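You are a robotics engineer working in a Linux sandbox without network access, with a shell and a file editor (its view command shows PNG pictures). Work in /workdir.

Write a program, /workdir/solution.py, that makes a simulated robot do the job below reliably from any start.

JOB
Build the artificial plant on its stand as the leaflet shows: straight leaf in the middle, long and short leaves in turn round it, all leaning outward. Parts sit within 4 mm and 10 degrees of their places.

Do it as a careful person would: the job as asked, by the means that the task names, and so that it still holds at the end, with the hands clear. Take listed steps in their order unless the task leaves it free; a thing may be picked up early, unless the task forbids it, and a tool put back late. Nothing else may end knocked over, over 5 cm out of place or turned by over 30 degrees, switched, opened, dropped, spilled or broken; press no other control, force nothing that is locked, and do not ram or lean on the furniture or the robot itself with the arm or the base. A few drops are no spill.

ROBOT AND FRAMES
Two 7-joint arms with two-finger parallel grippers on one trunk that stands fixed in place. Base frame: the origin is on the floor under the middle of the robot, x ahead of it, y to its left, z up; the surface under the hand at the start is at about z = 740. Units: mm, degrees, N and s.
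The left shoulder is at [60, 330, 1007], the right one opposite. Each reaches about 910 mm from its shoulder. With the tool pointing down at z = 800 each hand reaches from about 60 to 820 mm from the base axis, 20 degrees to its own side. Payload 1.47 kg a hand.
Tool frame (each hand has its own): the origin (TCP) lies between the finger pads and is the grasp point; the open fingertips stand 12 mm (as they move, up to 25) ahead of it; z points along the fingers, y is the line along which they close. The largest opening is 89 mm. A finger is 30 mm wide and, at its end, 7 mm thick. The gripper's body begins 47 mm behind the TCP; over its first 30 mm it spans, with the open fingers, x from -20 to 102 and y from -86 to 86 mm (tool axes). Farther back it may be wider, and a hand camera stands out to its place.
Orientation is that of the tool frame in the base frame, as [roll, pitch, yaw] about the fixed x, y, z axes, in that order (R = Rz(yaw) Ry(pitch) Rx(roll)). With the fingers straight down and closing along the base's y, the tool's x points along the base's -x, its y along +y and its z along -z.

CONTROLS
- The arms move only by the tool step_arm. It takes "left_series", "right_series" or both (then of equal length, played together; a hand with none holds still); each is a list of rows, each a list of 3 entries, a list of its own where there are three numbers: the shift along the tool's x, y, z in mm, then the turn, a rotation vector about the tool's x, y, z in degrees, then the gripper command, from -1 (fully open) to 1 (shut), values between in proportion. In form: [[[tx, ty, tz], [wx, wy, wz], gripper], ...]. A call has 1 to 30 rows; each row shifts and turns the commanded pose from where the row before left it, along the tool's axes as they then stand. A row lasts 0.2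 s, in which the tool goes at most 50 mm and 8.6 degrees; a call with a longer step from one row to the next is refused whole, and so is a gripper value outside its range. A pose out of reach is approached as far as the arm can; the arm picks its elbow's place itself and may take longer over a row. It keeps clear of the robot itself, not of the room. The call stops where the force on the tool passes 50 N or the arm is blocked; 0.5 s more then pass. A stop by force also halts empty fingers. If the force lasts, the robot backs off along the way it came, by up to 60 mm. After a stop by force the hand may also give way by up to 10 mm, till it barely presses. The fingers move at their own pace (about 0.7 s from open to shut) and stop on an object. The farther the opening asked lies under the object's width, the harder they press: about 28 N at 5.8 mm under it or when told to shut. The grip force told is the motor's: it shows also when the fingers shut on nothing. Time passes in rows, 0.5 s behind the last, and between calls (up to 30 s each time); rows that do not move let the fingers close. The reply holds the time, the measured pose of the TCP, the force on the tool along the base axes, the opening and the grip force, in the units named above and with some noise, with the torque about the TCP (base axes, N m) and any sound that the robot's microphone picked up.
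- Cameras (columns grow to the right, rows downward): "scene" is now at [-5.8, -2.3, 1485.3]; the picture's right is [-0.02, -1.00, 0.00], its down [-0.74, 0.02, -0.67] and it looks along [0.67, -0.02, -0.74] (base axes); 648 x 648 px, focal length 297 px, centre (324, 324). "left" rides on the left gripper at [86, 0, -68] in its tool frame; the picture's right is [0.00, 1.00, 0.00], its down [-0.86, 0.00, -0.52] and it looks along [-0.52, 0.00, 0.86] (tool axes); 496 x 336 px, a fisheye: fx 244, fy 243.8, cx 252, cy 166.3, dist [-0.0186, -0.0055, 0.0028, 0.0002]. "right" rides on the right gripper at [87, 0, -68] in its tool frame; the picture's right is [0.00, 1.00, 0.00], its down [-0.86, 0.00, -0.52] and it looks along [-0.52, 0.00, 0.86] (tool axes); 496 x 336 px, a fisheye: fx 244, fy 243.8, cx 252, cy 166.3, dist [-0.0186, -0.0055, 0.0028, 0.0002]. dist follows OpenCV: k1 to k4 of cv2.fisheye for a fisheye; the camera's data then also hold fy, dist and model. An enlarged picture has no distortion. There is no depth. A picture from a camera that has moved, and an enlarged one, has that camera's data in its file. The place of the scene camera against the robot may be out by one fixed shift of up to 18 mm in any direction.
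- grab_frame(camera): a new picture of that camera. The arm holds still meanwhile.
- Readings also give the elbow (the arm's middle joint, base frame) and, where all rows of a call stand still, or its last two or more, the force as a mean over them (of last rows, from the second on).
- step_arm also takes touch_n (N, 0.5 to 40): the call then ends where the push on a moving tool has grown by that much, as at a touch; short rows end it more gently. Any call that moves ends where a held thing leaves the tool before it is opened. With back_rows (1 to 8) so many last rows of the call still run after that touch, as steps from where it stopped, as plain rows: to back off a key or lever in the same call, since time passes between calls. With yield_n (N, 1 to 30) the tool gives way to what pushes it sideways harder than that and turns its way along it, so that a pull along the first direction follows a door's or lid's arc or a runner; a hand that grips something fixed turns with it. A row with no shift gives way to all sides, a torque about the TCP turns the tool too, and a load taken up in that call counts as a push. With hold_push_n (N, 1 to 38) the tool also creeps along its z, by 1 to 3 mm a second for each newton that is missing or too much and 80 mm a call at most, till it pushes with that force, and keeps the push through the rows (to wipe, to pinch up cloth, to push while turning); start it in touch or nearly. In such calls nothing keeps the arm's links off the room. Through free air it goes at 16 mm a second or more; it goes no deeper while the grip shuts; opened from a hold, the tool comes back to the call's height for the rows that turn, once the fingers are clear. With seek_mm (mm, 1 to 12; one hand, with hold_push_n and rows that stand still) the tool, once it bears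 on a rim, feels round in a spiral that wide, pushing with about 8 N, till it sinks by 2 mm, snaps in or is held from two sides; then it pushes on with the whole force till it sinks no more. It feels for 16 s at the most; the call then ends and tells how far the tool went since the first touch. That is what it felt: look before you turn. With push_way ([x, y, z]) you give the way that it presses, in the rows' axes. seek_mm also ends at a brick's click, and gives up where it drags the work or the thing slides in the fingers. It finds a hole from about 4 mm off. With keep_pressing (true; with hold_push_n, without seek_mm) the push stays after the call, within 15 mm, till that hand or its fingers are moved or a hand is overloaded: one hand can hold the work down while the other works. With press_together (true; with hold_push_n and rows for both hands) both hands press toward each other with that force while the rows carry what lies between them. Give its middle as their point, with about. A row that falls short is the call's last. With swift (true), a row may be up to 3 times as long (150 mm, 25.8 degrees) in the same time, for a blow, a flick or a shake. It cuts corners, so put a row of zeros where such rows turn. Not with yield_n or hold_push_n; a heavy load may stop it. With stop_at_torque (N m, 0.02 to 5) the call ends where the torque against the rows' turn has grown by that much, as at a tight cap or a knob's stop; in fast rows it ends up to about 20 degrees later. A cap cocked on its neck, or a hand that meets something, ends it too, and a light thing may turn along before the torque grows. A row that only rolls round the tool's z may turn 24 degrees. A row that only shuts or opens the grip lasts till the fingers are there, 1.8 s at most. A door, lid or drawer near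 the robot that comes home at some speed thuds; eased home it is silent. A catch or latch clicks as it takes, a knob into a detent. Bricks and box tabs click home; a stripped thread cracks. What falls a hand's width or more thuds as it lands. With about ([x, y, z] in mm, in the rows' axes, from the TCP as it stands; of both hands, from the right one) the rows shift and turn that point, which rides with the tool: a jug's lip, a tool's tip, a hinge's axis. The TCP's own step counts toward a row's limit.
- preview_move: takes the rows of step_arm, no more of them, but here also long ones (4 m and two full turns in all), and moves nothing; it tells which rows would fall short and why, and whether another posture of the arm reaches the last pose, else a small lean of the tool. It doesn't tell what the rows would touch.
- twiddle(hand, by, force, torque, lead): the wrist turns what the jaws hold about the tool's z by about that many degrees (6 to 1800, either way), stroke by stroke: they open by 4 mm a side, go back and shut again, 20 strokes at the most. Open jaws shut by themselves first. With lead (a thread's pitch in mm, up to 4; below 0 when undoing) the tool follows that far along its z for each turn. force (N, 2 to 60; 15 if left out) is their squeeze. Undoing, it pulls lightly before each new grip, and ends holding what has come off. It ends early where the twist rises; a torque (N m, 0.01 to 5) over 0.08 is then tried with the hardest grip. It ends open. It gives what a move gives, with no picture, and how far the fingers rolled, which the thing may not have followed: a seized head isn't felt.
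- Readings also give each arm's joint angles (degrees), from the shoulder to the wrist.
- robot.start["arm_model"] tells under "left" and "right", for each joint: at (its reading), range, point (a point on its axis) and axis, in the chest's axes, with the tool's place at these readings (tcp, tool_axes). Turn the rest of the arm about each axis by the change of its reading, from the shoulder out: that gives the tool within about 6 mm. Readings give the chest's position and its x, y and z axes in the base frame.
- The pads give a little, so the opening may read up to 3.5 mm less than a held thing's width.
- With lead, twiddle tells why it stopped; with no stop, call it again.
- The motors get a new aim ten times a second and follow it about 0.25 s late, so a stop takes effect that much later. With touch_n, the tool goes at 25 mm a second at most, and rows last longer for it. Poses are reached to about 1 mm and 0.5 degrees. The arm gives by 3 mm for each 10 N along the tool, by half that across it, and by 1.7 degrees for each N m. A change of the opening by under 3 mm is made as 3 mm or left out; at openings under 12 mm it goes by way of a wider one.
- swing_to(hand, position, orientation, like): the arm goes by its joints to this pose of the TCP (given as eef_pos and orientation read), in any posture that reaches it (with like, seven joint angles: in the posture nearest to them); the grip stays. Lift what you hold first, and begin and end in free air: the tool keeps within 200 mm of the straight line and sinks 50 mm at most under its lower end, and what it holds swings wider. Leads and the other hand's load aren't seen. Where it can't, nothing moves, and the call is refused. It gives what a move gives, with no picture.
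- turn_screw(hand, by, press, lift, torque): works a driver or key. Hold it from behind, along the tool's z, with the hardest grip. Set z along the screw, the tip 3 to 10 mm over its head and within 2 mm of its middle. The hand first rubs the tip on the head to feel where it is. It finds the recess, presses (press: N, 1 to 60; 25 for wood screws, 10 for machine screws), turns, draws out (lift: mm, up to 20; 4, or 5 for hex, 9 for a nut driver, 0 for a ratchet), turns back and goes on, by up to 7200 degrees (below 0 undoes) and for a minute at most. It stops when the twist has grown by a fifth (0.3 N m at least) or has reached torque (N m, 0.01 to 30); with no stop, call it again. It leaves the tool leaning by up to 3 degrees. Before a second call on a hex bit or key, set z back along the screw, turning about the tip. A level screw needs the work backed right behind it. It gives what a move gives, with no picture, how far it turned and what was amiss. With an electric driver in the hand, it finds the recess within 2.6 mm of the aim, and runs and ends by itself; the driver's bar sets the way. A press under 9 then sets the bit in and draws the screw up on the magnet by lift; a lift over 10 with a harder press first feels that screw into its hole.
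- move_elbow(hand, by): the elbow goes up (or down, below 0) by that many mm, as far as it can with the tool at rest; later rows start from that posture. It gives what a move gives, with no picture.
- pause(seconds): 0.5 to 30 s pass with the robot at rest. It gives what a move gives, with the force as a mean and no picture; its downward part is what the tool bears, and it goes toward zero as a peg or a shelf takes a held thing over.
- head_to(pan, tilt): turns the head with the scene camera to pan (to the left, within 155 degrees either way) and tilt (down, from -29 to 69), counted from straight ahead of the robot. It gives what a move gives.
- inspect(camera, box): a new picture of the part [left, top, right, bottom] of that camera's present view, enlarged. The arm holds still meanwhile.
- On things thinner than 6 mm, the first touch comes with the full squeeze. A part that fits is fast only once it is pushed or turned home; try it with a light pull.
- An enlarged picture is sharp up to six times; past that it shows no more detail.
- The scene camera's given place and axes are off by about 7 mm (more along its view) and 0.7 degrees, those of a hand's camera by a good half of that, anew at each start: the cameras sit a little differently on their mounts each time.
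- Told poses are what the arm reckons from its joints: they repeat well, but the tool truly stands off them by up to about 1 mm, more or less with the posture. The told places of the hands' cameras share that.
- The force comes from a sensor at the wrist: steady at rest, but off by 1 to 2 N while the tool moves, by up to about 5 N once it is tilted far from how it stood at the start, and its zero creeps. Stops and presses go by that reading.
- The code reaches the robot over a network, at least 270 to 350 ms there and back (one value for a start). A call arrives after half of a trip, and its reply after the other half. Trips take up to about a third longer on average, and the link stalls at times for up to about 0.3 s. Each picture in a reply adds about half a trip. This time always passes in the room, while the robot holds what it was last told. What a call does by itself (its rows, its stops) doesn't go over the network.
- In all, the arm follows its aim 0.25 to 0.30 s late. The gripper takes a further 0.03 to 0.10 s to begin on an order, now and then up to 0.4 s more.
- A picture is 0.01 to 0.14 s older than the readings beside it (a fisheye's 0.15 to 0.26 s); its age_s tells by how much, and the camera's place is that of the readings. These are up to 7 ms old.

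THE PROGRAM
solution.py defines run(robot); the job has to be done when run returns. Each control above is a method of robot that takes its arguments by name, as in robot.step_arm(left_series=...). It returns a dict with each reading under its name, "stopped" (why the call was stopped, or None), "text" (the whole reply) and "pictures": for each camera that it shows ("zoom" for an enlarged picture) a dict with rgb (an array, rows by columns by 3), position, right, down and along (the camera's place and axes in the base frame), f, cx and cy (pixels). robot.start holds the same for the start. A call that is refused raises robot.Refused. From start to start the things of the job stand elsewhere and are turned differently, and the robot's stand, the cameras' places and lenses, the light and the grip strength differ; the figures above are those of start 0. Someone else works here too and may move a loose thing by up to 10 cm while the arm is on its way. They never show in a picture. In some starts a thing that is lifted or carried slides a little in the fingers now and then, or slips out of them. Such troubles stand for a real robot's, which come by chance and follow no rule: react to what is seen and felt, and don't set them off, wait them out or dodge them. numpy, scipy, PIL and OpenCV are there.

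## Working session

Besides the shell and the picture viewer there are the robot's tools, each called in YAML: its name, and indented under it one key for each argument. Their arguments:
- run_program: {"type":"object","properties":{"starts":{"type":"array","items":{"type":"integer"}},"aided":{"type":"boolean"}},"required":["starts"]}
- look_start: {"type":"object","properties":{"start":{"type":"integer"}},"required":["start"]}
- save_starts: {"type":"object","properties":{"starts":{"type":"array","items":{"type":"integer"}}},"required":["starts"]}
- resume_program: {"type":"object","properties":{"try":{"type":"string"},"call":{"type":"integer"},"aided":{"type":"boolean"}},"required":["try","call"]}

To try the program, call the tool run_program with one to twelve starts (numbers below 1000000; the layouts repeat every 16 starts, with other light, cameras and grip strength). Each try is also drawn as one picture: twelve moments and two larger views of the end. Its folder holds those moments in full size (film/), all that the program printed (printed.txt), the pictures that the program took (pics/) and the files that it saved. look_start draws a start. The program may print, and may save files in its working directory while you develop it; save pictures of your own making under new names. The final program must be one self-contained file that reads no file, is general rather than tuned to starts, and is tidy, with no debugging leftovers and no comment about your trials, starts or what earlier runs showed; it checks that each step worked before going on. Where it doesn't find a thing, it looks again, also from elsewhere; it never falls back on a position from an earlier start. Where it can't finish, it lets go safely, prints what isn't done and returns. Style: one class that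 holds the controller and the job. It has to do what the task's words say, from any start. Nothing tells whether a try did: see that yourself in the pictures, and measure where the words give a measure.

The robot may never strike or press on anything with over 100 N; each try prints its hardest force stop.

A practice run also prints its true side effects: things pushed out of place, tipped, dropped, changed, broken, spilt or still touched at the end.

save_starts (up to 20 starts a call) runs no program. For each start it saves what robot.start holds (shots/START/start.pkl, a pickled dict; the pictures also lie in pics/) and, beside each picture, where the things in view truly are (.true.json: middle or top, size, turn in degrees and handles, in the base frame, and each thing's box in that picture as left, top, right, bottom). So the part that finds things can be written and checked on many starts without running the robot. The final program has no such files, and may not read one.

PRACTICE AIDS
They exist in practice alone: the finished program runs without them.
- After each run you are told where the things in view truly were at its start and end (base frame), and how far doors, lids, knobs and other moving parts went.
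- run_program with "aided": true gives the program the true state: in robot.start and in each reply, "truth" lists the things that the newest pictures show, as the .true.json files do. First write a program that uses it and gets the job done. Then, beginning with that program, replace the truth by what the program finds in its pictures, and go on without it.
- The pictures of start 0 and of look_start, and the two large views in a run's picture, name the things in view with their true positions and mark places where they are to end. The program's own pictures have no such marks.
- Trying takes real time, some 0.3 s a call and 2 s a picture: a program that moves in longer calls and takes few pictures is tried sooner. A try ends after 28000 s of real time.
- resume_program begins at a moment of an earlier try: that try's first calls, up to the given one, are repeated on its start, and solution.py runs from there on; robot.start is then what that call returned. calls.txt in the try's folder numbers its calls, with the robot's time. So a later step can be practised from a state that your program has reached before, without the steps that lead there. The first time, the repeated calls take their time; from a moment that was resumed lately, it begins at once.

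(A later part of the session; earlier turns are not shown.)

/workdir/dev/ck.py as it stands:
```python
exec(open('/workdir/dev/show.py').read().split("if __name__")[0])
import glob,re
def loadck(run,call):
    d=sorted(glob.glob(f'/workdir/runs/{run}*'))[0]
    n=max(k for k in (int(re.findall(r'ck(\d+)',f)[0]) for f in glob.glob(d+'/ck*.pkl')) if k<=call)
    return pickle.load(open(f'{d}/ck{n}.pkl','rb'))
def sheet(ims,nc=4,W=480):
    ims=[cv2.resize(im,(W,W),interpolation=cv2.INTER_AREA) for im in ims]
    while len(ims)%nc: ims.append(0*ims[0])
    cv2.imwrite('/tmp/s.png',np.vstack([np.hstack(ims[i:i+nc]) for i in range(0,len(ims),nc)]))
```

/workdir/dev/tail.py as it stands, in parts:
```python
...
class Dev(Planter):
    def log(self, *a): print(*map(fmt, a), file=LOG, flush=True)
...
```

```bash
cd /workdir; dev/seg 020_start28 296 305 150;  dev/seg 020_start28 340 440 150 | grep -v "^ #.*shot\|^leaf\|^disc\|^error\|step . 1 " | head -90
```

```text
 #296 shot 88 left
 #297 step l 14 [ 386.1 174. 1071.9] [ 7 -16 -8 124 40 91 -108] w 30.4 F [-1.2 -1.1 1.1] off 0.88 0.17 
 #298 shot 89 left
refit short leaf 2 2 0.55 [ 0.1 -0.8 -0.5] 2.60
== advance [short] @ 298
 #299 step l 23 [ 330.2 499.9 1151.1] [-25 -28 -5 113 -2 95 -30] w 30.4 F [0.3 0.7 0.3] off 1.12 0.22 
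 #300 step r 20 [ 643.4 -211.6 986.3] [ 22 27 -2 80 -23 78 33] w 27.9 F [ 1.1 0.2 -2. ] off 0.67 0.17 
 #301 shot 90 right
 #302 step r 18 [ 644.3 -345.6 973.4] [ 7 27 -12 80 7 78 78] w 27.9 F [ 0.3 -0.6 -1. ] off 0.59 0.18 
 #303 shot 91 right
TROUBLE the short leaf 1 is not where it was thought to be @ 303
 #304 step l 1 [ 330.3 500. 1152.4] [-25 -28 -5 113 -2 95 -30] w 30.4 F [0.1 0.7 0.2] off 1.20 0.00 
 #305 step r 4 [ 647.6 -347.2 1023. ] [ 6 28 -12 70 7 87 78] w 27.9 F [ 0.1 -0.5 -1.5] off 0.49 0.10 
 #340 step r 12 [ 329.9 -499.2 1149.8] [ 13 -35 -29 113 -16 98 -14] w 27.9 F [-0.3 -0.6 -1.2] off 0.83 0.24 
 #341 swin r 0 [ 330.4 -499.4 1150. ] [-31 -28 -1 113 0 95 -32] w 27.9 F [-0.1 -0.4 -1.6] 
 #342 step l 23 [757.6 174.3 968.9] [ 1 32 21 87 -52 42 27] w 30.4 F [-1.8 0.2 1.8] off 3.30 0.25 
 #344 step l 15 [ 790.9 257.5 1000.4] [-10 40 23 66 -11 55 64] w 30.4 F [-1.5 0.3 1.6] off 1.70 0.24 
grasp short leaf 3 left 7.64 37.00 [ 0.6 -0.5 -0.7] [ 0.9 44.7 0. 86.6 76.4 30.6 77.3]
 #347 step l 14 [789.6 324.4 858.5] [-38 52 43 89 32 22 67] w 37.2 F [-3.3 -1.1 3.9] off 1.45 0.23 
 #348 swin l 0 [789.2 325.1 859.6] [-7 43 0 85 74 40 48] w 37.2 F [-2.9 -1. 4.1] 
 #349 step l 5 [790. 258.9 834.6] [ 1 45 0 87 77 30 76] w 37.2 F [-2.9 -1.1 4. ] off 0.55 0.44 
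refit short leaf 3 1 0.64 [ 0.1 -0.6 0. ] 0.58
 #351 step l 7 T [803.8 245.7 817.1] [ 2 49 0 82 76 29 78] w 37.2 F [-3.1 -0.9 3.9] off 1.12 0.45 
 #352 step l 14 T [824. 228.8 795.7] [ 4 56 0 74 76 28 81] w 37.2 F [-3.4 -0.7 5.2] off 0.78 0.25 
 #354 step l 4 [824.3 227.7 840. ] [ 5 50 -2 77 72 30 86] w 14.0 F [-3. -1.2 3.8] off 1.10 0.14 
== hand_over [short leaf 3] @ 354
meeting 1.45 [613.4 51.4 913.7] [-0.1 0.8 -0.6] [-0.1 -0.3 -1. ] [15. 31.4 0. 88.3 18.9 65.5 79.5] [ 21.1 35.6 0. 88.9 64.2 59.4 -47.9]
 #356 step l 4 [831.5 281.3 921.2] [-1 44 -2 78 73 37 94] w 14.0 F [-3.6 -1.2 3.9] off 0.72 0.29 
 #357 step l 20 [615.9 117.1 883.1] [20 32 -6 88 22 66 77] w 14.0 F [ 0.3 -0.1 0.2] off 1.01 0.19 
 #358 step r 22 [618.6 -4. 956.7] [ 0 31 20 92 52 60 -43] w 24.8 F [-1.6 -1. -0.2] off 1.56 0.33 
refit short leaf 3 2 0.35 [ 0.6 -0.9 1.1] 9.49
 #361 step r 2 [605.1 0. 962.3] [ 1 25 21 99 52 52 -50] w 24.8 F [-1.6 -1.2 -0.5] off 0.61 0.33 
 #362 step r 14 T [604.9 54.2 917.9] [ 6 32 22 97 53 43 -50] w 24.8 F [-1.7 -0.9 -0.5] off 1.27 0.33 
 #365 step l 5 [625.3 134.9 950.8] [18 30 -7 80 21 76 79] w 29.6 F [0.3 0.1 0.2] off 0.97 0.10 
== insert [short leaf 3] @ 365
 #366 step l 19 [ 329.4 499.9 1149.2] [ 0 -31 -21 113 -11 96 -20] w 29.6 F [0.5 0.9 0.1] off 1.00 0.22 
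 #367 step r 9 [ 431.9 -1.7 1053.4] [ 8 14 23 90 24 91 -47] w 4.4 F [-0.5 -1.1 -0.6] off 1.06 0.10 
 #368 step r 5 [ 414.2 -12.5 1016.7] [ 13 14 24 92 11 91 -45] w 4.4 F [ 0. -0.8 -0.7] off 1.23 0.40 
 #369 step r 2 [413. -12.3 994.6] [ 13 14 24 96 11 88 -45] w 4.4 F [ 0.1 -1.1 -0.4] off 0.55 0.42 
 #370 step l 4 [ 322.1 441. 1111.6] [ 5 -37 -20 123 -8 95 -30] w 29.6 F [0.1 0.3 0.1] off 0.56 0.41 
 #371 step l 28 [ 264.4 19.6 1051.1] [ 60 -25 11 131 -24 73 -114] w 29.6 F [-0.8 0.4 1.6] off 0.43 0.15 
 #372 step l 4 [ 318.1 -28.1 1013.1] [ 60 -11 8 126 -33 64 -134] w 29.6 F [-1.2 -0.1 1.8] off 0.87 0.22 
refit short leaf 3 2 0.43 [-0.2 -1.9 -1.6] 0.69
 #376 step r 2 [414.2 -10.2 985.1] [ 13 16 24 95 11 87 -45] w 4.4 F [ 0.1 -0.8 -0.2] off 0.86 0.39 
refit short leaf 3 2 0.42 [ 0.3 3.2 -1. ] 0.65
refit short leaf 3 2 0.40 [0.2 0. 1.3] 0.30
 #386 step r 30 T [414.6 -12.1 957.9] [ 13 18 24 98 10 84 -46] w 4.4 F [ 0. -0.8 0. ] stopped in row 30 (right hand): the force on the tool changed by
inserted -0.16
 #388 step r 5 [ 443.5 -16.1 1021.4] [ 13 21 23 82 9 96 -44] w 27.9 F [-0.1 -1.3 -1. ] off 0.26 0.00 
 #389 step l 4 [ 354.7 52.6 1077.3] [ 55 -21 4 126 -31 73 -135] w 29.6 F [-0.5 0.3 1.4] off 0.16 0.23 
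 #390 step l 30 [ 338.3 466.4 1168.8] [ 6 -33 -17 112 -15 98 -33] w 29.6 F [ 0.4 0.5 -0.3] 
 #391 step l 2 [ 321.9 482.3 1176. ] [ 2 -34 -17 111 -14 100 -26] w 29.6 F [0.6 0.4 0. ] off 1.43 0.46 
 #392 step l 6 [ 329.1 500.2 1149.8] [ -1 -31 -21 113 -10 96 -20] w 29.6 F [0.7 0.7 0. ] off 0.94 0.22 
 #393 step r 5 [ 436.3 -28.8 1080.8] [ 14 8 20 88 9 92 -16] w 27.9 F [ 0.5 -0.5 -0.9] off 0.66 0.25 
 #394 step r 5 [ 434.4 -41.9 1098.7] [ 13 -3 18 100 13 82 12] w 27.9 F [-0.2 -0.7 -1.2] off 0.64 0.34 
 #396 step r 24 [ 375.5 -16.9 1099.5] [ 27 -12 17 108 1 77 -131] w 27.9 F [ 0. -0.6 -1.6] off 0.49 0.44 
refit short leaf 3 2 0.51 [-2.2 -0.4 0.6] 4.08
== advance [short] @ 397
 #398 step r 30 [ 367. -460.7 1144.8] [-14 -26 -6 113 -4 93 -40] w 27.9 F [ 0.1 -0.7 -1.7] 
 #399 step r 4 [ 329. -500.3 1149.4] [-22 -29 -7 114 -3 95 -28] w 27.9 F [ 0.1 -0.7 -1.4] off 1.20 0.17 
 #400 step l 26 [ 754.7 216.8 1039.2] [ 14 28 -13 77 32 54 -113] w 29.6 F [-1.4 -0.1 2.6] off 0.30 0.16 
 #402 step l 9 [ 792.6 301.1 1048.5] [ -2 43 -12 55 51 73 -62] w 29.6 F [-2. -1. 3.4] off 1.10 0.23 
grasp short leaf 1 left 8.08 37.00 [ 0.5 -0.5 -0.7] [ 4.2 49. 0. 79.4 70.8 32.4 84.6]
 #405 step l 27 [790.7 202.7 883.2] [ 13 43 -15 83 80 44 93] w 36.4 F [-2.6 -1. 4. ] off 1.01 0.23 
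 #406 step l 3 [806.4 210.9 834.9] [ 14 50 -16 79 82 40 82] w 36.4 F [-2.8 -0.7 3.8] off 0.76 0.31 
refit short leaf 1 1 0.61 [-1.3 0.2 0. ] 0.10
 #408 step l 7 T [817.6 196.5 818.8] [ 15 54 -15 74 82 39 84] w 36.4 F [-2.3 -0.7 3.8] off 0.57 0.24 
 #409 step l 15 T [835.4 178.4 796.5] [ 15 61 -15 66 81 38 87] w 36.8 F [-2.8 -0.4 5.6] off 1.58 0.28 
 #411 step l 4 [834.6 177.7 839.8] [ 16 56 -16 68 78 39 91] w 4.0 F [-2.5 -1.1 3.6] off 0.91 0.28 
== set_aside [short leaf 1] @ 411
 #412 step l 2 [808.4 191.9 874.2] [ 14 51 -18 71 70 50 90] w 4.0 F [-2.1 -0.9 3. ] off 0.51 0.19 
 #413 step l 6 [686.4 226.3 963.6] [ 19 33 -27 79 45 76 81] w 4.0 F [-0.7 -0.6 1. ] off 1.15 0.33 
 #414 step l 15 [414.1 364.2 822.1] [ 37 33 -34 110 -5 87 75] w 4.0 F [ 1.8 0.1 -3.2] off 1.64 0.34 
 #416 step l 15 T [414.3 365.1 786. ] [ 36 38 -32 110 -3 83 76] w 4.0 F [ 1.9 -0.1 -3.6] off 0.49 0.40 
 #417 step l 13 T [414.6 364.1 781.1] [ 36 38 -32 110 -3 82 76] w 3.6 F [ 1.7 -0.2 -2.9] stopped in row 9 (left hand): the force on the tool changed b
above 3.19
 #419 step l 5 [454.1 341. 818.7] [ 35 40 -31 99 -3 92 75] w 20.0 F [ 2. -0.2 -3.4] off 0.43 0.30 
== advance [short] @ 419
 #420 step l 9 [ 482.3 380. 1018.7] [ 31 5 -38 102 0 91 81] w 20.0 F [ 1.5 0.3 -1. ] off 1.03 0.28 
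 #422 step l 11 [415.7 193.9 981. ] [ 54 -2 -14 120 -32 87 96] w 20.0 F [ 0.7 0.2 -1.5] off 1.02 0.47 
grasp short leaf 1 left 2.28 29.00 [-0.1 0.3 -0.9] [ 4. -6.8 0. 149.9 -25.2 47.1 130.3]
 #425 step l 9 [388. 361.1 828.1] [ 39 -8 -35 150 -31 49 135] w 28.9 F [ 1. 0.6 -0.9] off 1.07 0.26 
refit short leaf 1 1 0.51 [ 0.5 -0.6 0. ] 0.20
 #427 step l 7 T [386.2 369.9 804.2] [ 38 -4 -36 151 -31 44 134] w 28.9 F [ 1.3 0.8 -1. ] off 0.79 0.16 
 #428 step l 14 T [383. 380.7 771.1] [ 36 3 -37 152 -30 35 133] w 28.9 F [ 1.2 0.8 -1. ] off 0.32 0.16 
 #429 step l 7 T [383.4 380.3 768.7] [ 36 3 -37 152 -30 34 133] w 28.9 F [ 1.3 0.7 -1. ] stopped in row 7 (left hand): the force on the tool changed b
 #431 step l 4 [382.7 380.4 816.6] [ 36 -8 -36 151 -33 46 133] w 14.8 F [ 1.1 0.7 -1.5] off 0.68 0.16 
== hand_over [short leaf 1] @ 431
meeting 3.20 [563.8 23.9 964.7] [-0.2 0.9 -0.5] [-0.2 -0.3 -0.9] [15.6 20.2 0. 98.8 24.7 69. 88.9] [ 16.5 27.7 0. 96. 66.5 72.9 -46.6]
 #433 step l 15 [554.7 102.8 925.9] [ 34 22 -21 98 32 72 84] w 14.8 F [0.6 0.1 0.4] off 1.06 0.19 
 #434 step r 24 [577.3 -34.6 997.3] [ 2 26 10 94 59 77 -44] w 24.8 F [-1.7 -1.7 0.1] off 2.28 0.30 
refit short leaf 1 2 0.37 [-0.1 0.7 0.6] 0.46
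 #438 step r 14 T [561.8 23.7 963.4] [ 6 28 13 96 62 69 -46] w 24.8 F [-2. -1.1 0.7] off 2.15 0.25 
```

View /workdir/runs/020_start28/film.png

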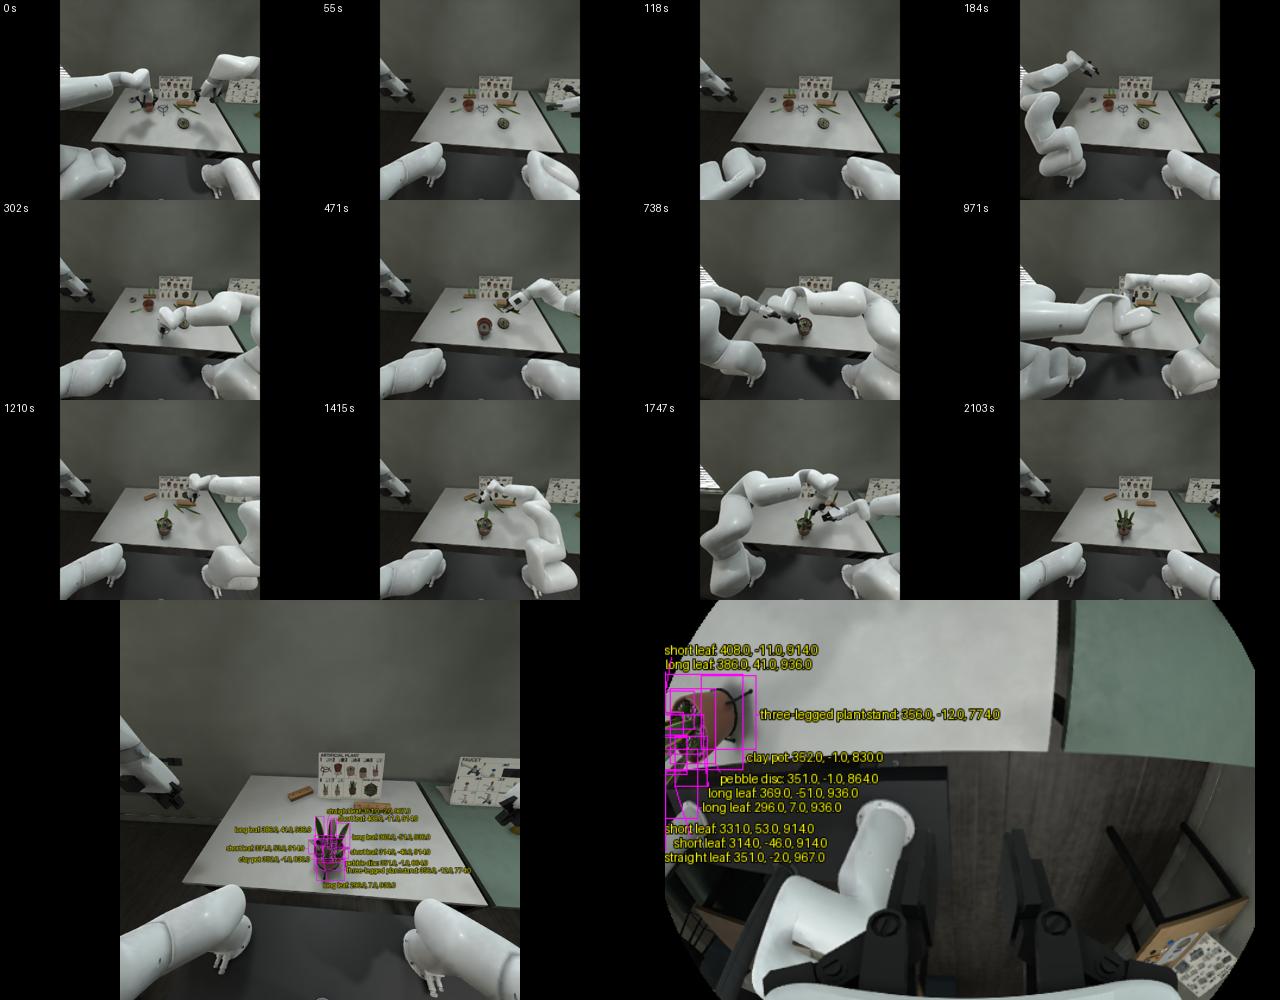

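```bash
cd /workdir; dev/seg 020_start28 340 412 | grep shot | tr '\n' ' '; python dev/show.py 020_start28 112+,113+,114+,114r,126+,127+,128+,128r 420 4
```

```text
 #343 shot 112 left  #345 shot 113 left  #350 shot 114 left  #359 shot 115 left  #360 shot 116 right  #373 shot 117 left  #374 shot 118 right  #375 shot 119 left  #380 shot 120 right  #381 shot 121 left  #384 shot 122 right  #385 shot 123 left  #395 shot 124 right  #397 shot 125 right  #401 shot 126 left  #403 shot 127 left  #407 shot 128 left 
```

View /tmp/s.png

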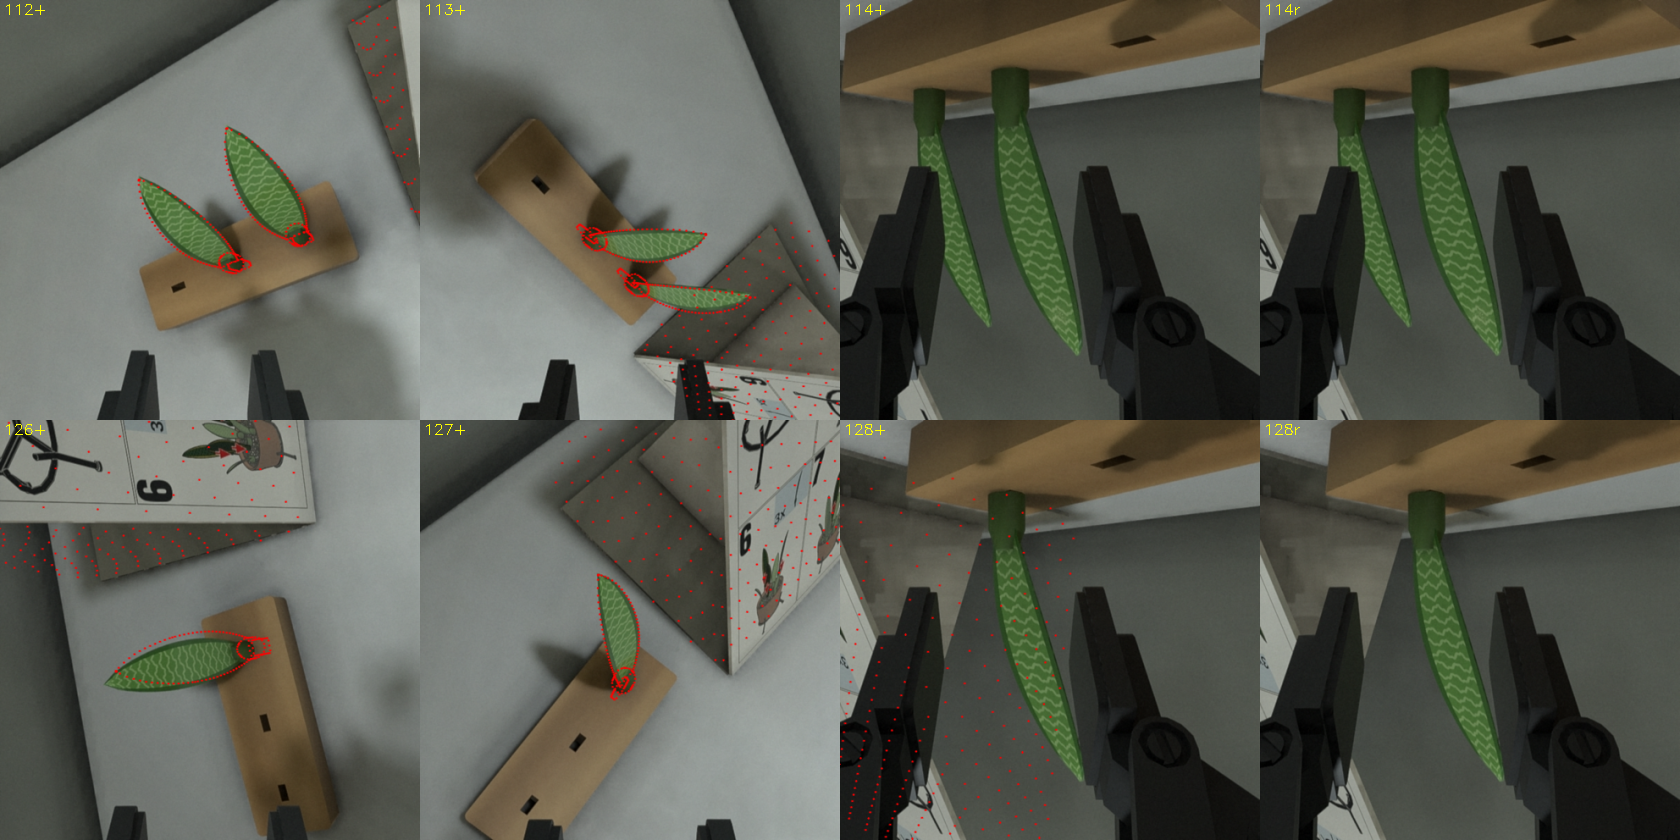

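```bash
cd /workdir; cat > /tmp/gr.py <<'E'
import glob,re,sys
for d in sorted(glob.glob('/workdir/runs/01[6-9]*')+glob.glob('/workdir/runs/02*')):
    try: L=open(d+'/log.txt').read().split('\n')
    except: continue
    out=[]
    for i,l in enumerate(L):
        if l.startswith('grasp') and 'leaf' in l:
            p=l.split(); cost,op=float(p[5]),float(p[6]); tz=re.search(r'\[(.*?)\]',l).group(1).split()
            # first 'step 1' after T rows
            seenT=False; w=None
            for m in L[i+1:i+60]:
                if m.startswith(('==','TROUBLE')): break
                q=re.match(r'\s+#\d+ step . (\d+) (T?)\s*\[(.*?)\].* w ([\d.]+)',m)
                if q:
                    if q.group(2): seenT=True
                    elif seenT: w=float(q.group(4)); pos=[round(float(x)) for x in q.group(3).split()]; break
            if w is not None and (pos[2]>785 and op!=26 or not(13.5<w<16 or op==26)): out.append(f'{p[1][:2]} c{cost:.1f} o{op:.0f} tz{tz[2]} {pos} w{w}')
    racks=[re.sub(r'\s+',' ',l)[5:] for l in L if l.startswith('rack')]
    print(d.split('/')[-1],[r.split('] [')[-1].replace(' 740. ]','').replace('740.]','') for r in racks[:2]+racks[2:][-2:]],out)
E
python /tmp/gr.py | cut -c1-330
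```

```text
016_start0 [] []
016_start1 [] []
016_start3 [] []
016_start7 [] []
017_start15 [] ['lo c2.4 o29 tz-1. [740, -246, 799] w14.7', 'lo c4.8 o37 tz-0.9 [742, -148, 805] w10.3']
017_start2 [] ['sh c5.3 o37 tz-0.9 [739, 224, 803] w14.0']
017_start4 [] []
017_start6 [] ['lo c4.9 o37 tz-0.9 [697, -408, 803] w10.3']
018_start20 [' 726.1 -171.3 90.27 0.43', '742.3 319.3 90.62 0.46', ' 725.6 -171.3 90.21 0.51', '742.2 319.3 91.02 0.48'] []
018_start25 [' 724.5 -169.6 89.82 0.44', '755.1 335. 89.92 0.39'] ['sh c7.4 o37 tz-0.9 [743, 342, 798] w16.3']
018_start27 [' 724.1 -270. 90.10 0.36', '757.2 242.1 99.15 0.44', ' 723.2 -271. 98.22 0.42', '761.2 238.4 95.67 0.41'] ['sh c6.5 o37 tz-0.9 [746, 231, 798] w16.0', 'lo c7.9 o37 tz-0.9 [712, -290, 798] w16.0']
018_start29 [' 728.6 -178.1 89.72 0.41', '755.1 332. 90.04 0.42', ' 728.8 -177.9 89.71 0.44', '754.6 332.6 90.69 0.38'] ['sh c7.4 o37 tz-0.9 [742, 328, 798] w16.4']
019_start0 [] []
020_start16 [' 773.9 -319. 89.99 0.47', '804. 186.2 89.87 0.41', ' 774. -320.8 89.94 0.49', '801.4 218.1 107.08 0.46'] ['lo c1.1 o29 tz-1. [686, -295, 768] w16.7']
020_start17 [' 724.9 -269.8 90.14 0.32', '758.8 261.4 80.01 0.40'] []
020_start18 [' 726.3 -271.3 89.57 0.42', '754.6 235.7 90.06 0.38', ' 725.4 -270.1 90.07 0.49', '756.8 236.7 87.36 0.52'] ['sh c7.6 o37 tz-0.7 [742, 222, 796] w14.4']
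020_start19 [' 739.4 -206.9 88.88 0.41', '754.3 334.6 89.82 0.43', ' 739.7 -207.5 89.04 0.44', '754.2 334.8 89.86 0.50'] ['lo c1.0 o29 tz-0.9 [802, -221, 784] w16.4']
020_start21 [' 662.7 -234.4 85.44 0.39', '758. 218.6 90.67 0.37', ' 662.3 -234.5 85.50 0.44', '758.1 218.1 90.47 0.35'] ['sh c1.2 o29 tz-0.9 [717, 156, 791] w14.8', 'sh c7.9 o37 tz-0.7 [751, 237, 796] w13.9', 'lo c1.7 o29 tz-0.8 [824, -235, 769] w16.1']
020_start23 ['700. 292.  77.26 0.46', ' 726.4 -272.5 90.19 0.33'] ['lo c0.9 o29 tz-1. [483, -334, 768] w16.4', 'lo c8.1 o41 tz-0.7 [719, -176, 798] w14.8']
020_start24 [' 769.6 -319.1 86.26 0.40', '803.8 185.1 90.20 0.37', ' 769.6 -321.8 86.36 0.35', '804.7 184.7 90.18 0.42'] []
020_start26 [' 708.5 -121.5 91.95 0.33', '760.6 361.9 93.56 0.37'] ['sh c8.0 o37 tz-0.7 [752, 343, 796] w13.5', 'lo c1.1 o29 tz-0.9 [761, -65, 787] w15.1']
020_start28 [' 725.1 -270.6 90.08 0.37', '837.7 216.3 94.10 0.39', ' 724.4 -270.4 89.91 0.39', '826.8 206.5 126.50 0.41'] ['sh c7.6 o37 tz-0.7 [824, 228, 796] w14.4', 'sh c8.1 o37 tz-0.7 [835, 178, 797] w11.6']
020_start30 [' 722.2 -228.4 80.11 0.44', '760.3 326.8 79.68 0.45', ' 722.5 -229.3 80.35 0.44', '762. 323.5 74.03 0.48'] ['sh c9.0 o41 tz-0.7 [749, 320, 797] w16.0', 'lo c0.8 o29 tz-1. [447, -260, 767] w16.3', 'lo c0.8 o29 tz-1. [443, -260, 767] w16.3']
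```

```bash
cd /workdir; dev/lg 020_start16 | grep "^rack\|TROUBLE\|== survey\|^grasp\|^push" | cut -c1-130 | head -40; dev/lg 020_start27 2>/dev/null | head -1; dev/lg 018_start27 | grep "^rack\|TROUBLE\|== survey\|^grasp\|^push" | cut -c1-130 | head -30
```

```text
== survey [0] @ 0
rack [225. 63.] [ 773.9 -319. 740. ] 89.99 0.47
rack [171. 60.] [804. 186.2 740. ] 89.87 0.41
grasp short leaf 3 right 0.68 29.00 [ 0.2 -0. -1. ] [ 39.4 26.3 0. 107.7 -11.2 38.8 50.6]
grasp stand right 0.33 24 [ 0. 0. -1.] [23.1 51. 0. 60.4 0. 68.5 23.3]
grasp pot left 0.18 24 [ 0. -0.1 -1. ] [14.1 31. 0. 87.2 3.9 59.7 30.4]
grasp weight left 0.52 40 [-0. -0. -1.] [ -1.2 8.5 0. 127.3 0. 44.2 -11.8]
grasp disc right 0.39 38 [ 0. -0. -1.] [ 17.6 14.1 0. 119.2 0. 46.7 0.2]
grasp short leaf 3 right 0.93 29.00 [-0.2 0.3 -0.9] [-14.8 16.7 0. 118.8 14.1 60.7 30.5]
grasp short leaf 2 left 0.56 29.00 [ 0.2 0. -1. ] [ 2.1 34.6 0. 94.9 -3.2 40.4 14. ]
push short leaf 1 [910.7 221. 771.1] [-57.8 149.2 -0. ] [ 0.7 -0.1 -0.8] [-60.5 146.1 0. ] [ 7.3 74.6 0. 41.7 1.8 22.4 -69.2]
push short leaf 1 [918.8 268.5 767.1] [-110.9 115.3 -0. ] [ 0.8 -0.2 -0.6] [-91.6 42.1 0. ] [ 6.4 74.7 0. 46.5 54.9 7.7 -19.8]
grasp short leaf 1 left 1.50 29.00 [ 0.2 0. -1. ] [-5.5 49.5 0. 71. -0.1 45.4 89.8]
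grasp long leaf 1 right 0.59 29.00 [-0. 0. -1.] [-9.9 43. 0. 77.6 0.3 61. 8.3]
grasp long leaf 3 right 1.12 29.00 [-0.1 -0.2 -1. ] [ 7.3 45.1 0. 73.9 -10.7 67.6 -53.3]
grasp long leaf 2 right 5.25 21.00 [ 0.3 0.5 -0.8] [ -10.4 37.3 0. 94.4 46.2 47.5 -104.8]
push straight leaf 1 [ 888.1 -448.6 767.7] [ 14.4 -99. 0. ] [ 0.7 -0.3 -0.6] [-42.5 -69.2 0. ] [ -9.9 66.5 0. 58.3 -54.4 10.1 67.3
TROUBLE the straight leaf 1 cannot be gripped or pushed where it lies @ 595
== survey [70] @ 598
rack [225. 60.] [ 774.1 -318.6 740. ] 90.00 0.43
rack [ 62. 173.] [801. 218.1 740. ] 107.19 0.44
TROUBLE the straight leaf 1 cannot be gripped or pushed where it lies @ 635
== survey [70] @ 638
rack [225. 60.] [ 774. -320. 740.] 89.97 0.41
rack [ 65. 173.] [801.4 217.9 740. ] 107.05 0.49
TROUBLE the straight leaf 1 cannot be gripped or pushed where it lies @ 674
== survey [70] @ 677
rack [228. 60.] [ 774.3 -318. 740. ] 90.05 0.42
rack [ 63. 173.] [801.1 218.1 740. ] 107.16 0.44
TROUBLE the straight leaf 1 cannot be gripped or pushed where it lies @ 714
== survey [70] @ 717
rack [225. 63.] [ 774. -319.9 740. ] 89.93 0.43
rack [ 64. 173.] [801.3 217.5 740. ] 107.11 0.46
TROUBLE the straight leaf 1 cannot be gripped or pushed where it lies @ 755
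== survey [70] @ 758
rack [225. 63.] [ 774. -320.9 740. ] 89.96 0.48
rack [ 67. 174.] [801.5 218.2 740. ] 106.99 0.46
TROUBLE the straight leaf 1 cannot be gripped or pushed where it lies @ 797
== survey [70] @ 800
rack [225. 63.] [ 774.5 -319.9 740. ] 90.24 0.44
== survey [0] @ 0
rack [228. 57.] [ 724.1 -270. 740. ] 90.10 0.36
rack [ 61. 172.] [757.2 242.1 740. ] 99.15 0.44
grasp disc left 0.26 38 [ 0. 0. -1.] [ 46.7 24.4 0. 104.1 0. 51.5 3.2]
TROUBLE the disc was not brought to its place @ 73
== survey [70] @ 84
rack [ 60. 225.] [ 724.3 -271.6 740. ] 90.17 0.42
rack [ 63. 172.] [757.9 242.4 740. ] 99.06 0.41
grasp stand right 0.23 24 [-0. 0. -1.] [29.9 44.5 0. 71.7 -0. 63.8 29.9]
grasp pot left 0.13 24 [-0.1 -0. -1. ] [ 16.1 30.2 0. 87.1 1.3 66.5 -73.9]
grasp weight left 0.80 40 [-0. -0. -1.] [ 3. -0.5 0. 138.4 0. 42. -7.3]
grasp disc left 0.20 38 [ 0. -0. -1.] [-11.3 28.3 0. 98.1 0. 53.7 -2.8]
TROUBLE the fingers missed the disc @ 208
== survey [70] @ 212
rack [222. 60.] [ 724.3 -270.5 740. ] 90.06 0.37
rack [ 64. 172.] [758.6 241.6 740. ] 98.67 0.42
grasp disc left 0.19 38 [ 0. -0. -1.] [-16.8 38.4 0. 81.7 0. 60. 7. ]
grasp short leaf 2 left 1.10 29.00 [ 0.2 0. -1. ] [ 16.7 35. 0. 95.3 -8.2 37.1 -58.9]
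grasp short leaf 1 left 1.16 29.00 [ 0.3 -0. -0.9] [-2.5 53.8 0. 66.4 2.7 39.8 -7.3]
grasp short leaf 3 left 6.50 37.00 [ 0.4 0.3 -0.9] [ 15.7 37.3 0. 90.2 -36.7 42.1 -100. ]
grasp long leaf 1 right 0.53 29.00 [-0. -0. -1.] [ 4.5 21.4 0. 113. -2.7 45.8 -75.9]
grasp long leaf 2 right 2.52 29.00 [ 0.2 0. -1. ] [ 8.1 49.7 0. 70.9 1.1 45. -102. ]
grasp long leaf 3 right 7.91 37.00 [ 0.4 -0.2 -0.9] [ 7.9 27.6 0. 107.2 -38.4 28.9 -111. ]
grasp straight leaf 1 right 1.13 29.00 [-0. -0.2 -1. ] [ 5. 34.1 0. 92.6 -12.6 57.5 -18.4]
TROUBLE the straight leaf 1 slipped out @ 629
== survey [70] @ 633
rack [ 59. 227.] [ 722.8 -268.8 740. ] 98.26 0.43
rack [ 60. 173.] [759.7 238.2 740. ] 96.06 0.40
grasp straight leaf 1 right 1.11 29.00 [-0.2 0.1 -1. ] [ -2.5 45.7 0. 71.6 4. 74.3 -34.3]
TROUBLE the straight leaf 1 was not brought to the other hand @ 678
```

```bash
cd /workdir; grep -l "^inserted \(9.84\|10.19\)" runs/*/log.txt; for f in $(grep -l "^inserted \(9.84\|10.19\)" runs/*/log.txt); do grep -B3 -A22 "^inserted \(9.84\|10.19\)" $f | grep -v "^     off\|shot" | sed 's/  */ /g' | cut -c1-150 | grep -v "step . [0-9]* \["; done; python /tmp/acc.py 2>&1 | tail -16; cat /tmp/acc.py | head -20
```

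```text
runs/015_start1/log.txt
runs/015_start2/log.txt
error [-4.2 -2.3 39.4] [-0.3 0.8 -0. ]
 #1144 step r 30 T [ 289. 23.9 1015.4] [ 42 -14 22 124 -14 67 -5] w 4.1 F [-0.9 -1. -1.3] stopped in row 22 (right hand): the force on the tool change
inserted 10.19
refit long leaf 3 2 0.40 [-0.9 0.9 0.6] 3.11
leaf in slot [0.5 1.2 0.6] [-3.1 0.3 0.1]
== advance [straight] @ 1153
error [-1.1 -5.1 36.8] [-0.2 0.5 -1.2]
 #1321 step r 30 T [ 290.5 29.9 1010.7] [ 38 -11 27 122 -14 68 0] w 4.0 F [ 0.5 0.2 -0.8] stopped in row 20 (right hand): the force on the tool change
inserted 9.84
refit long leaf 2 2 0.49 [ 0.5 -0.8 2.3] 3.39
leaf in slot [-0.5 -0.8 2.3] [-3.1 0.5 1.2]
== advance [long] @ 1329
-12.29341997217889 1.4533707980796915
018_start20 pot-stand [1.1 0. ] 1.1 legframe [-1.   0.2] | est-true: stand [ 0.2 -0.3] pot [-0.6 -0.5] w [0.7 0.2] disc [-0.6 -1.2]
018_start25 pot-stand [ 0.7 -0.3] 0.8 legframe [0.6 0.4] | est-true: stand [-0.1  0.7] pot [-0.2  0.9] w [-1.   0.2] disc [0. 0.]
018_start27 pot-stand [0.4 0.2] 0.5 legframe [-0.4 -0.3] | est-true: stand [ 0.3 -0.1] pot [-1.5  0.3] w [-1.6  1.2] disc [-1.5  0.7]
018_start29 pot-stand [ 0.  -0.6] 0.6 legframe [0.2 0.5] | est-true: stand [-1.3 -1. ] pot [-1.1 -0. ] w [0.2 0. ] disc [-0.7 -0.8]
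020_start16 pot-stand [0.4 0.2] 0.5 legframe [-0.4 -0.3] | est-true: stand [-0.4  0.4] pot [-0.1 -0.5] w [-0.5 -0.1] disc [0.4 0.2]
020_start17 pot-stand [-1.6 -1.2] 2.0 legframe [1.9 0.6] | est-true: stand [-0.5 -1.3] pot [ 0.1 -1. ] w [-0.4  0. ] disc [ 0.2 -1.1]
020_start19 pot-stand [-0.  -3.4] 3.4 legframe [-0.7  3.4] | est-true: stand [ 0.  -1.3] pot [-0.8  0.7] w [-0.  -1.3] disc [0.9 0. ]
020_start21 pot-stand [ 1.4 -1.3] 1.9 legframe [-1.9 -0.3] | est-true: stand [ 1.3 -1.1] pot [ 0.4 -0.6] w [ 1.3 -1. ] disc [0.6 0.1]
020_start23 pot-stand [ 3.7 -1.2] 3.9 legframe [ 3.1 -2.3] | est-true: stand [ 0.8 -0.3] pot [0.2 0.7] w [ 0.4 -0.7] disc [ 0.6 -0.5]
020_start24 pot-stand [1.  0.1] 1.0 legframe [0.2 1. ] | est-true: stand [ 0.4 -0.6] pot [-0.6 -0.1] w [ 0.1 -0. ] disc [-0.4  0.9]
020_start26 pot-stand [ 2.4 -0.2] 2.5 legframe [-2.2  1. ] | est-true: stand [0.8 0.2] pot [ 0.2 -0.1] w [-0.8 -0. ] disc [0.7 0.5]
020_start28 pot-stand [ 0.  -0.6] 0.6 legframe [ 0.6 -0.2] | est-true: stand [-1.5  0. ] pot [-0.7  0.1] w [-1.2  1.3] disc [-0.6  0. ]
020_start30 pot-stand [ 0.2 -1.7] 1.7 legframe [1.5 0.7] | est-true: stand [-0.3 -0.3] pot [-0.2  0.6] w [-0.2 -1.1] disc [-0.2  0.8]
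020_start18 pot-stand [ 0.2 -3.1] 3.1 legframe [-1.6 -2.7] | est-true: stand [-0.1 -0.8] pot [0.4 0.1] w [ 0.4 -0.8] disc [0.5 0.3]
exec(open('/workdir/dev/ck.py').read())
R={'018_start20':(336,-4,-76,349,-1,348,-1,349,-2),'018_start25':(356,-11,33,350,-1,351,0,350,-1),'018_start27':(336,5,-110,348,1,348,0,347,1),'018_start29':(339,-5,-63,350,0,351,-1,350,-1),
'020_start16':(345,3,-110,357,-1,356,0,358,-1),'020_start17':(338,-6,-70,348,-3,349,-3,348,-3),'020_start19':(338,3,-102,350,-3,349,-3,349,-3),'020_start21':(342,11,-142,351,0,351,1,351,0),
'020_start23':(363,3,108,355,-2,357,-1,355,-1),'020_start24':(366,-12,14,364,0,364,0,365,-1),'020_start26':(338,-4,-70,352,0,353,0,352,-1),'020_start28':(356,-12,19,352,-1,354,-1,351,-1),
'020_start30':(346,-12,-18,350,-2,352,-2,350,-2),'020_start18':(361,7,124,351,-3,353,-4,351,-3)}
A=[]
for r,v in R.items():
    leg=heading((v[2]-90)*DEG)[:2]; A.append((np.array(v[3:5])-v[:2])@leg)
off=np.mean(A); print(off,np.std(A))
for r,v in R.items():
    leg=heading((v[2]-90)*DEG)[:2]; c=np.array(v[:2])+off*leg; th=pickle.load(open(f'/workdir/runs/{r}/shots.pkl','rb'))['things']
    e=np.array(v[3:5])-c; n=np.array([-leg[1],leg[0]])
    print(r,'pot-stand',e,np.hypot(*e).round(1),'legframe',np.array([e@leg,e@n]),'| est-true: stand',th['stand'][1][:2,3]-c,'pot',th['pot'][1][:2,3]-v[3:5],'w',th['weight'][1][:2,3]-v[5:7],'disc',th['disc'][1][:2,3]-v[7:9])
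```

```bash
cd /workdir; for s in 19 23 18 26 17 16 28; do echo "-- $s"; dev/lg 020_start$s all | awk '/^== stack \[pot/{f=1} f&&/^== advance/{exit} f' | grep "refit\|above\| T \[" | cut -c1-120; dev/lg 020_start$s | grep "^grasp pot" | tail -1; done
```

```text
-- 19
refit stand 1 0.40 [0.6 1.8 0. ] 0.00
refit pot 2 0.54 [ 2.1 -1.3 -0.8] 1.20
 #128 step l 15 T [410.4 -13.6 883.1] [ 30 13 14 115 0 57 -58] w 7.1 F [-0.2 0.2 -3.8] off 1.20 0.20 
 #129 step l 13 T [410.8 -13.5 875.6] [ 30 14 14 115 0 56 -58] w 7.1 F [-0.7 0.6 -2.5] stopped in row 11 (left hand): th
above 0.21
refit pot 2 0.53 [-1.1 -1.4 -0.1] 1.74
refit pot 2 0.52 [-0.9 -1.4 0. ] 0.00
grasp pot left 0.13 24 [-0.1 -0. -1. ] [ 0.6 26.1 0. 93.5 0.3 64.4 -85.9]
-- 23
refit stand 1 0.40 [-0.5 0.2 0. ] 0.00
refit pot 2 0.56 [ 1.8 -1.5 -1.1] 0.74
 #130 step l 15 T [398.7 -42.3 883.3] [ 26 16 24 111 -7 59 -78] w 7.6 F [-0.2 -0.3 -3.8] off 0.47 0.09 
 #131 step l 14 T [399.4 -42.2 874.9] [ 26 17 24 112 -8 58 -78] w 7.6 F [-0.4 -0.1 -2.8] stopped in row 13 (left hand): 
above 0.04
refit pot 2 0.57 [ 3. -0.4 -1.5] 0.39
refit pot 2 0.40 [ 3.1 -0.3 0. ] 0.00
grasp pot left 0.17 24 [-0.1 0. -1. ] [ 23.8 20.2 0. 102.3 0.6 61.4 -82.7]
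-- 18
refit stand 1 0.43 [-0.6 0.2 0. ] 0.00
refit pot 2 0.54 [ 0.5 -1. -1.7] 1.09
 #172 step l 15 T [407.9 -26.2 883.4] [ 43 14 2 113 2 58 -72] w 6.8 F [-0.1 0.3 -3.9] off 0.54 0.37 
 #173 step l 13 T [408.3 -26.6 874.4] [ 43 15 2 113 2 57 -72] w 6.5 F [-0.3 0.2 -2.1] stopped in row 13 (left hand): the
above -0.88
refit pot 2 0.55 [ 0.5 -2.2 -1.2] 0.27
refit pot 2 0.47 [ 0.7 -2.2 0. ] 0.00
grasp pot left 0.15 24 [-0. -0.1 -1. ] [ 7. 32.1 0. 84.5 3.8 65.5 -32.5]
-- 26
refit stand 1 0.38 [-1.7 -0.4 0. ] 0.00
refit pot 2 0.45 [ 3. -0. -1.] 1.45
 #107 step l 15 T [408.9 23.4 883.3] [ 34 6 6 123 6 52 -34] w 6.8 F [ 0.2 -0.5 -4.1] off 0.20 0.26 
 #108 step l 14 T [409.3 23.4 875.3] [ 34 8 6 124 6 52 -34] w 6.8 F [ 0.3 -0.7 -2.6] stopped in row 12 (left hand): the 
above 0.40
refit pot 2 0.51 [ 1.5 -1.5 0.5] 1.67
refit pot 2 0.50 [ 1.8 -0.5 0. ] 0.00
grasp pot left 0.14 24 [-0. -0.1 -1. ] [ -0.5 30.3 0. 87.4 3.9 64.3 -31.1]
-- 17
refit stand 1 0.41 [0.4 2.6 0. ] 0.00
refit pot 2 0.56 [3.4 0.7 1. ] 2.37
 #106 step l 16 T [410.7 -13.8 879.9] [ 30 13 13 115 1 56 -55] w 6.8 F [ 0.3 -0.3 -4. ] off 0.70 0.08 
 #107 step l 13 T [410.4 -13.8 874.5] [ 30 14 13 115 1 56 -55] w 6.8 F [ 0. -0.3 -3. ] stopped in row 8 (left hand): the
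above 2.17
refit pot 2 0.51 [-1.3 -1.1 0.7] 1.62
refit pot 2 0.47 [-1. -0.9 0. ] 0.00
grasp pot left 0.18 24 [-0.1 0. -1. ] [ 18.2 18.1 0. 105.2 0.6 60.6 -83. ]
-- 16
refit stand 1 0.39 [-0.3 0.4 0. ] 0.00
refit pot 2 0.52 [ 2.3 2.9 -0.5] 1.17
 #128 step l 15 T [403.6 39.7 883.1] [ 29 3 9 128 6 50 -16] w 7.1 F [ 0.8 0.1 -4.2] off 0.78 0.30 
 #129 step l 14 T [403.7 39.4 875.2] [ 29 4 9 129 6 48 -16] w 7.1 F [ 0.7 -0.2 -2.8] stopped in row 13 (left hand): the 
above 0.46
refit pot 2 0.45 [-1.1 0.1 0.6] 2.01
refit pot 2 0.41 [ 0.7 -0.7 0. ] 0.00
grasp pot left 0.18 24 [ 0. -0.1 -1. ] [14.1 31. 0. 87.2 3.9 59.7 30.4]
-- 28
refit stand 1 0.41 [-0.4 0.3 0. ] 0.00
refit pot 2 0.58 [2.1 0.5 0.1] 1.39
 #138 step l 15 T [412.6 -11.5 880.9] [ 36 13 8 115 1 56 -57] w 6.0 F [ 0.4 0. -3.8] off 0.87 0.07 
 #139 step l 13 T [412.9 -11.8 874.2] [ 36 13 8 116 1 55 -57] w 6.0 F [ 0.1 0.1 -2.5] stopped in row 11 (left hand): the
above 0.69
refit pot 2 0.56 [1.2 0.3 1.4] 0.63
refit pot 2 0.50 [ 0.8 -0.5 0. ] 0.00
grasp pot left 0.15 24 [-0. -0.1 -1. ] [ 6.7 30.8 0. 86.7 4. 64.3 -28.4]
```

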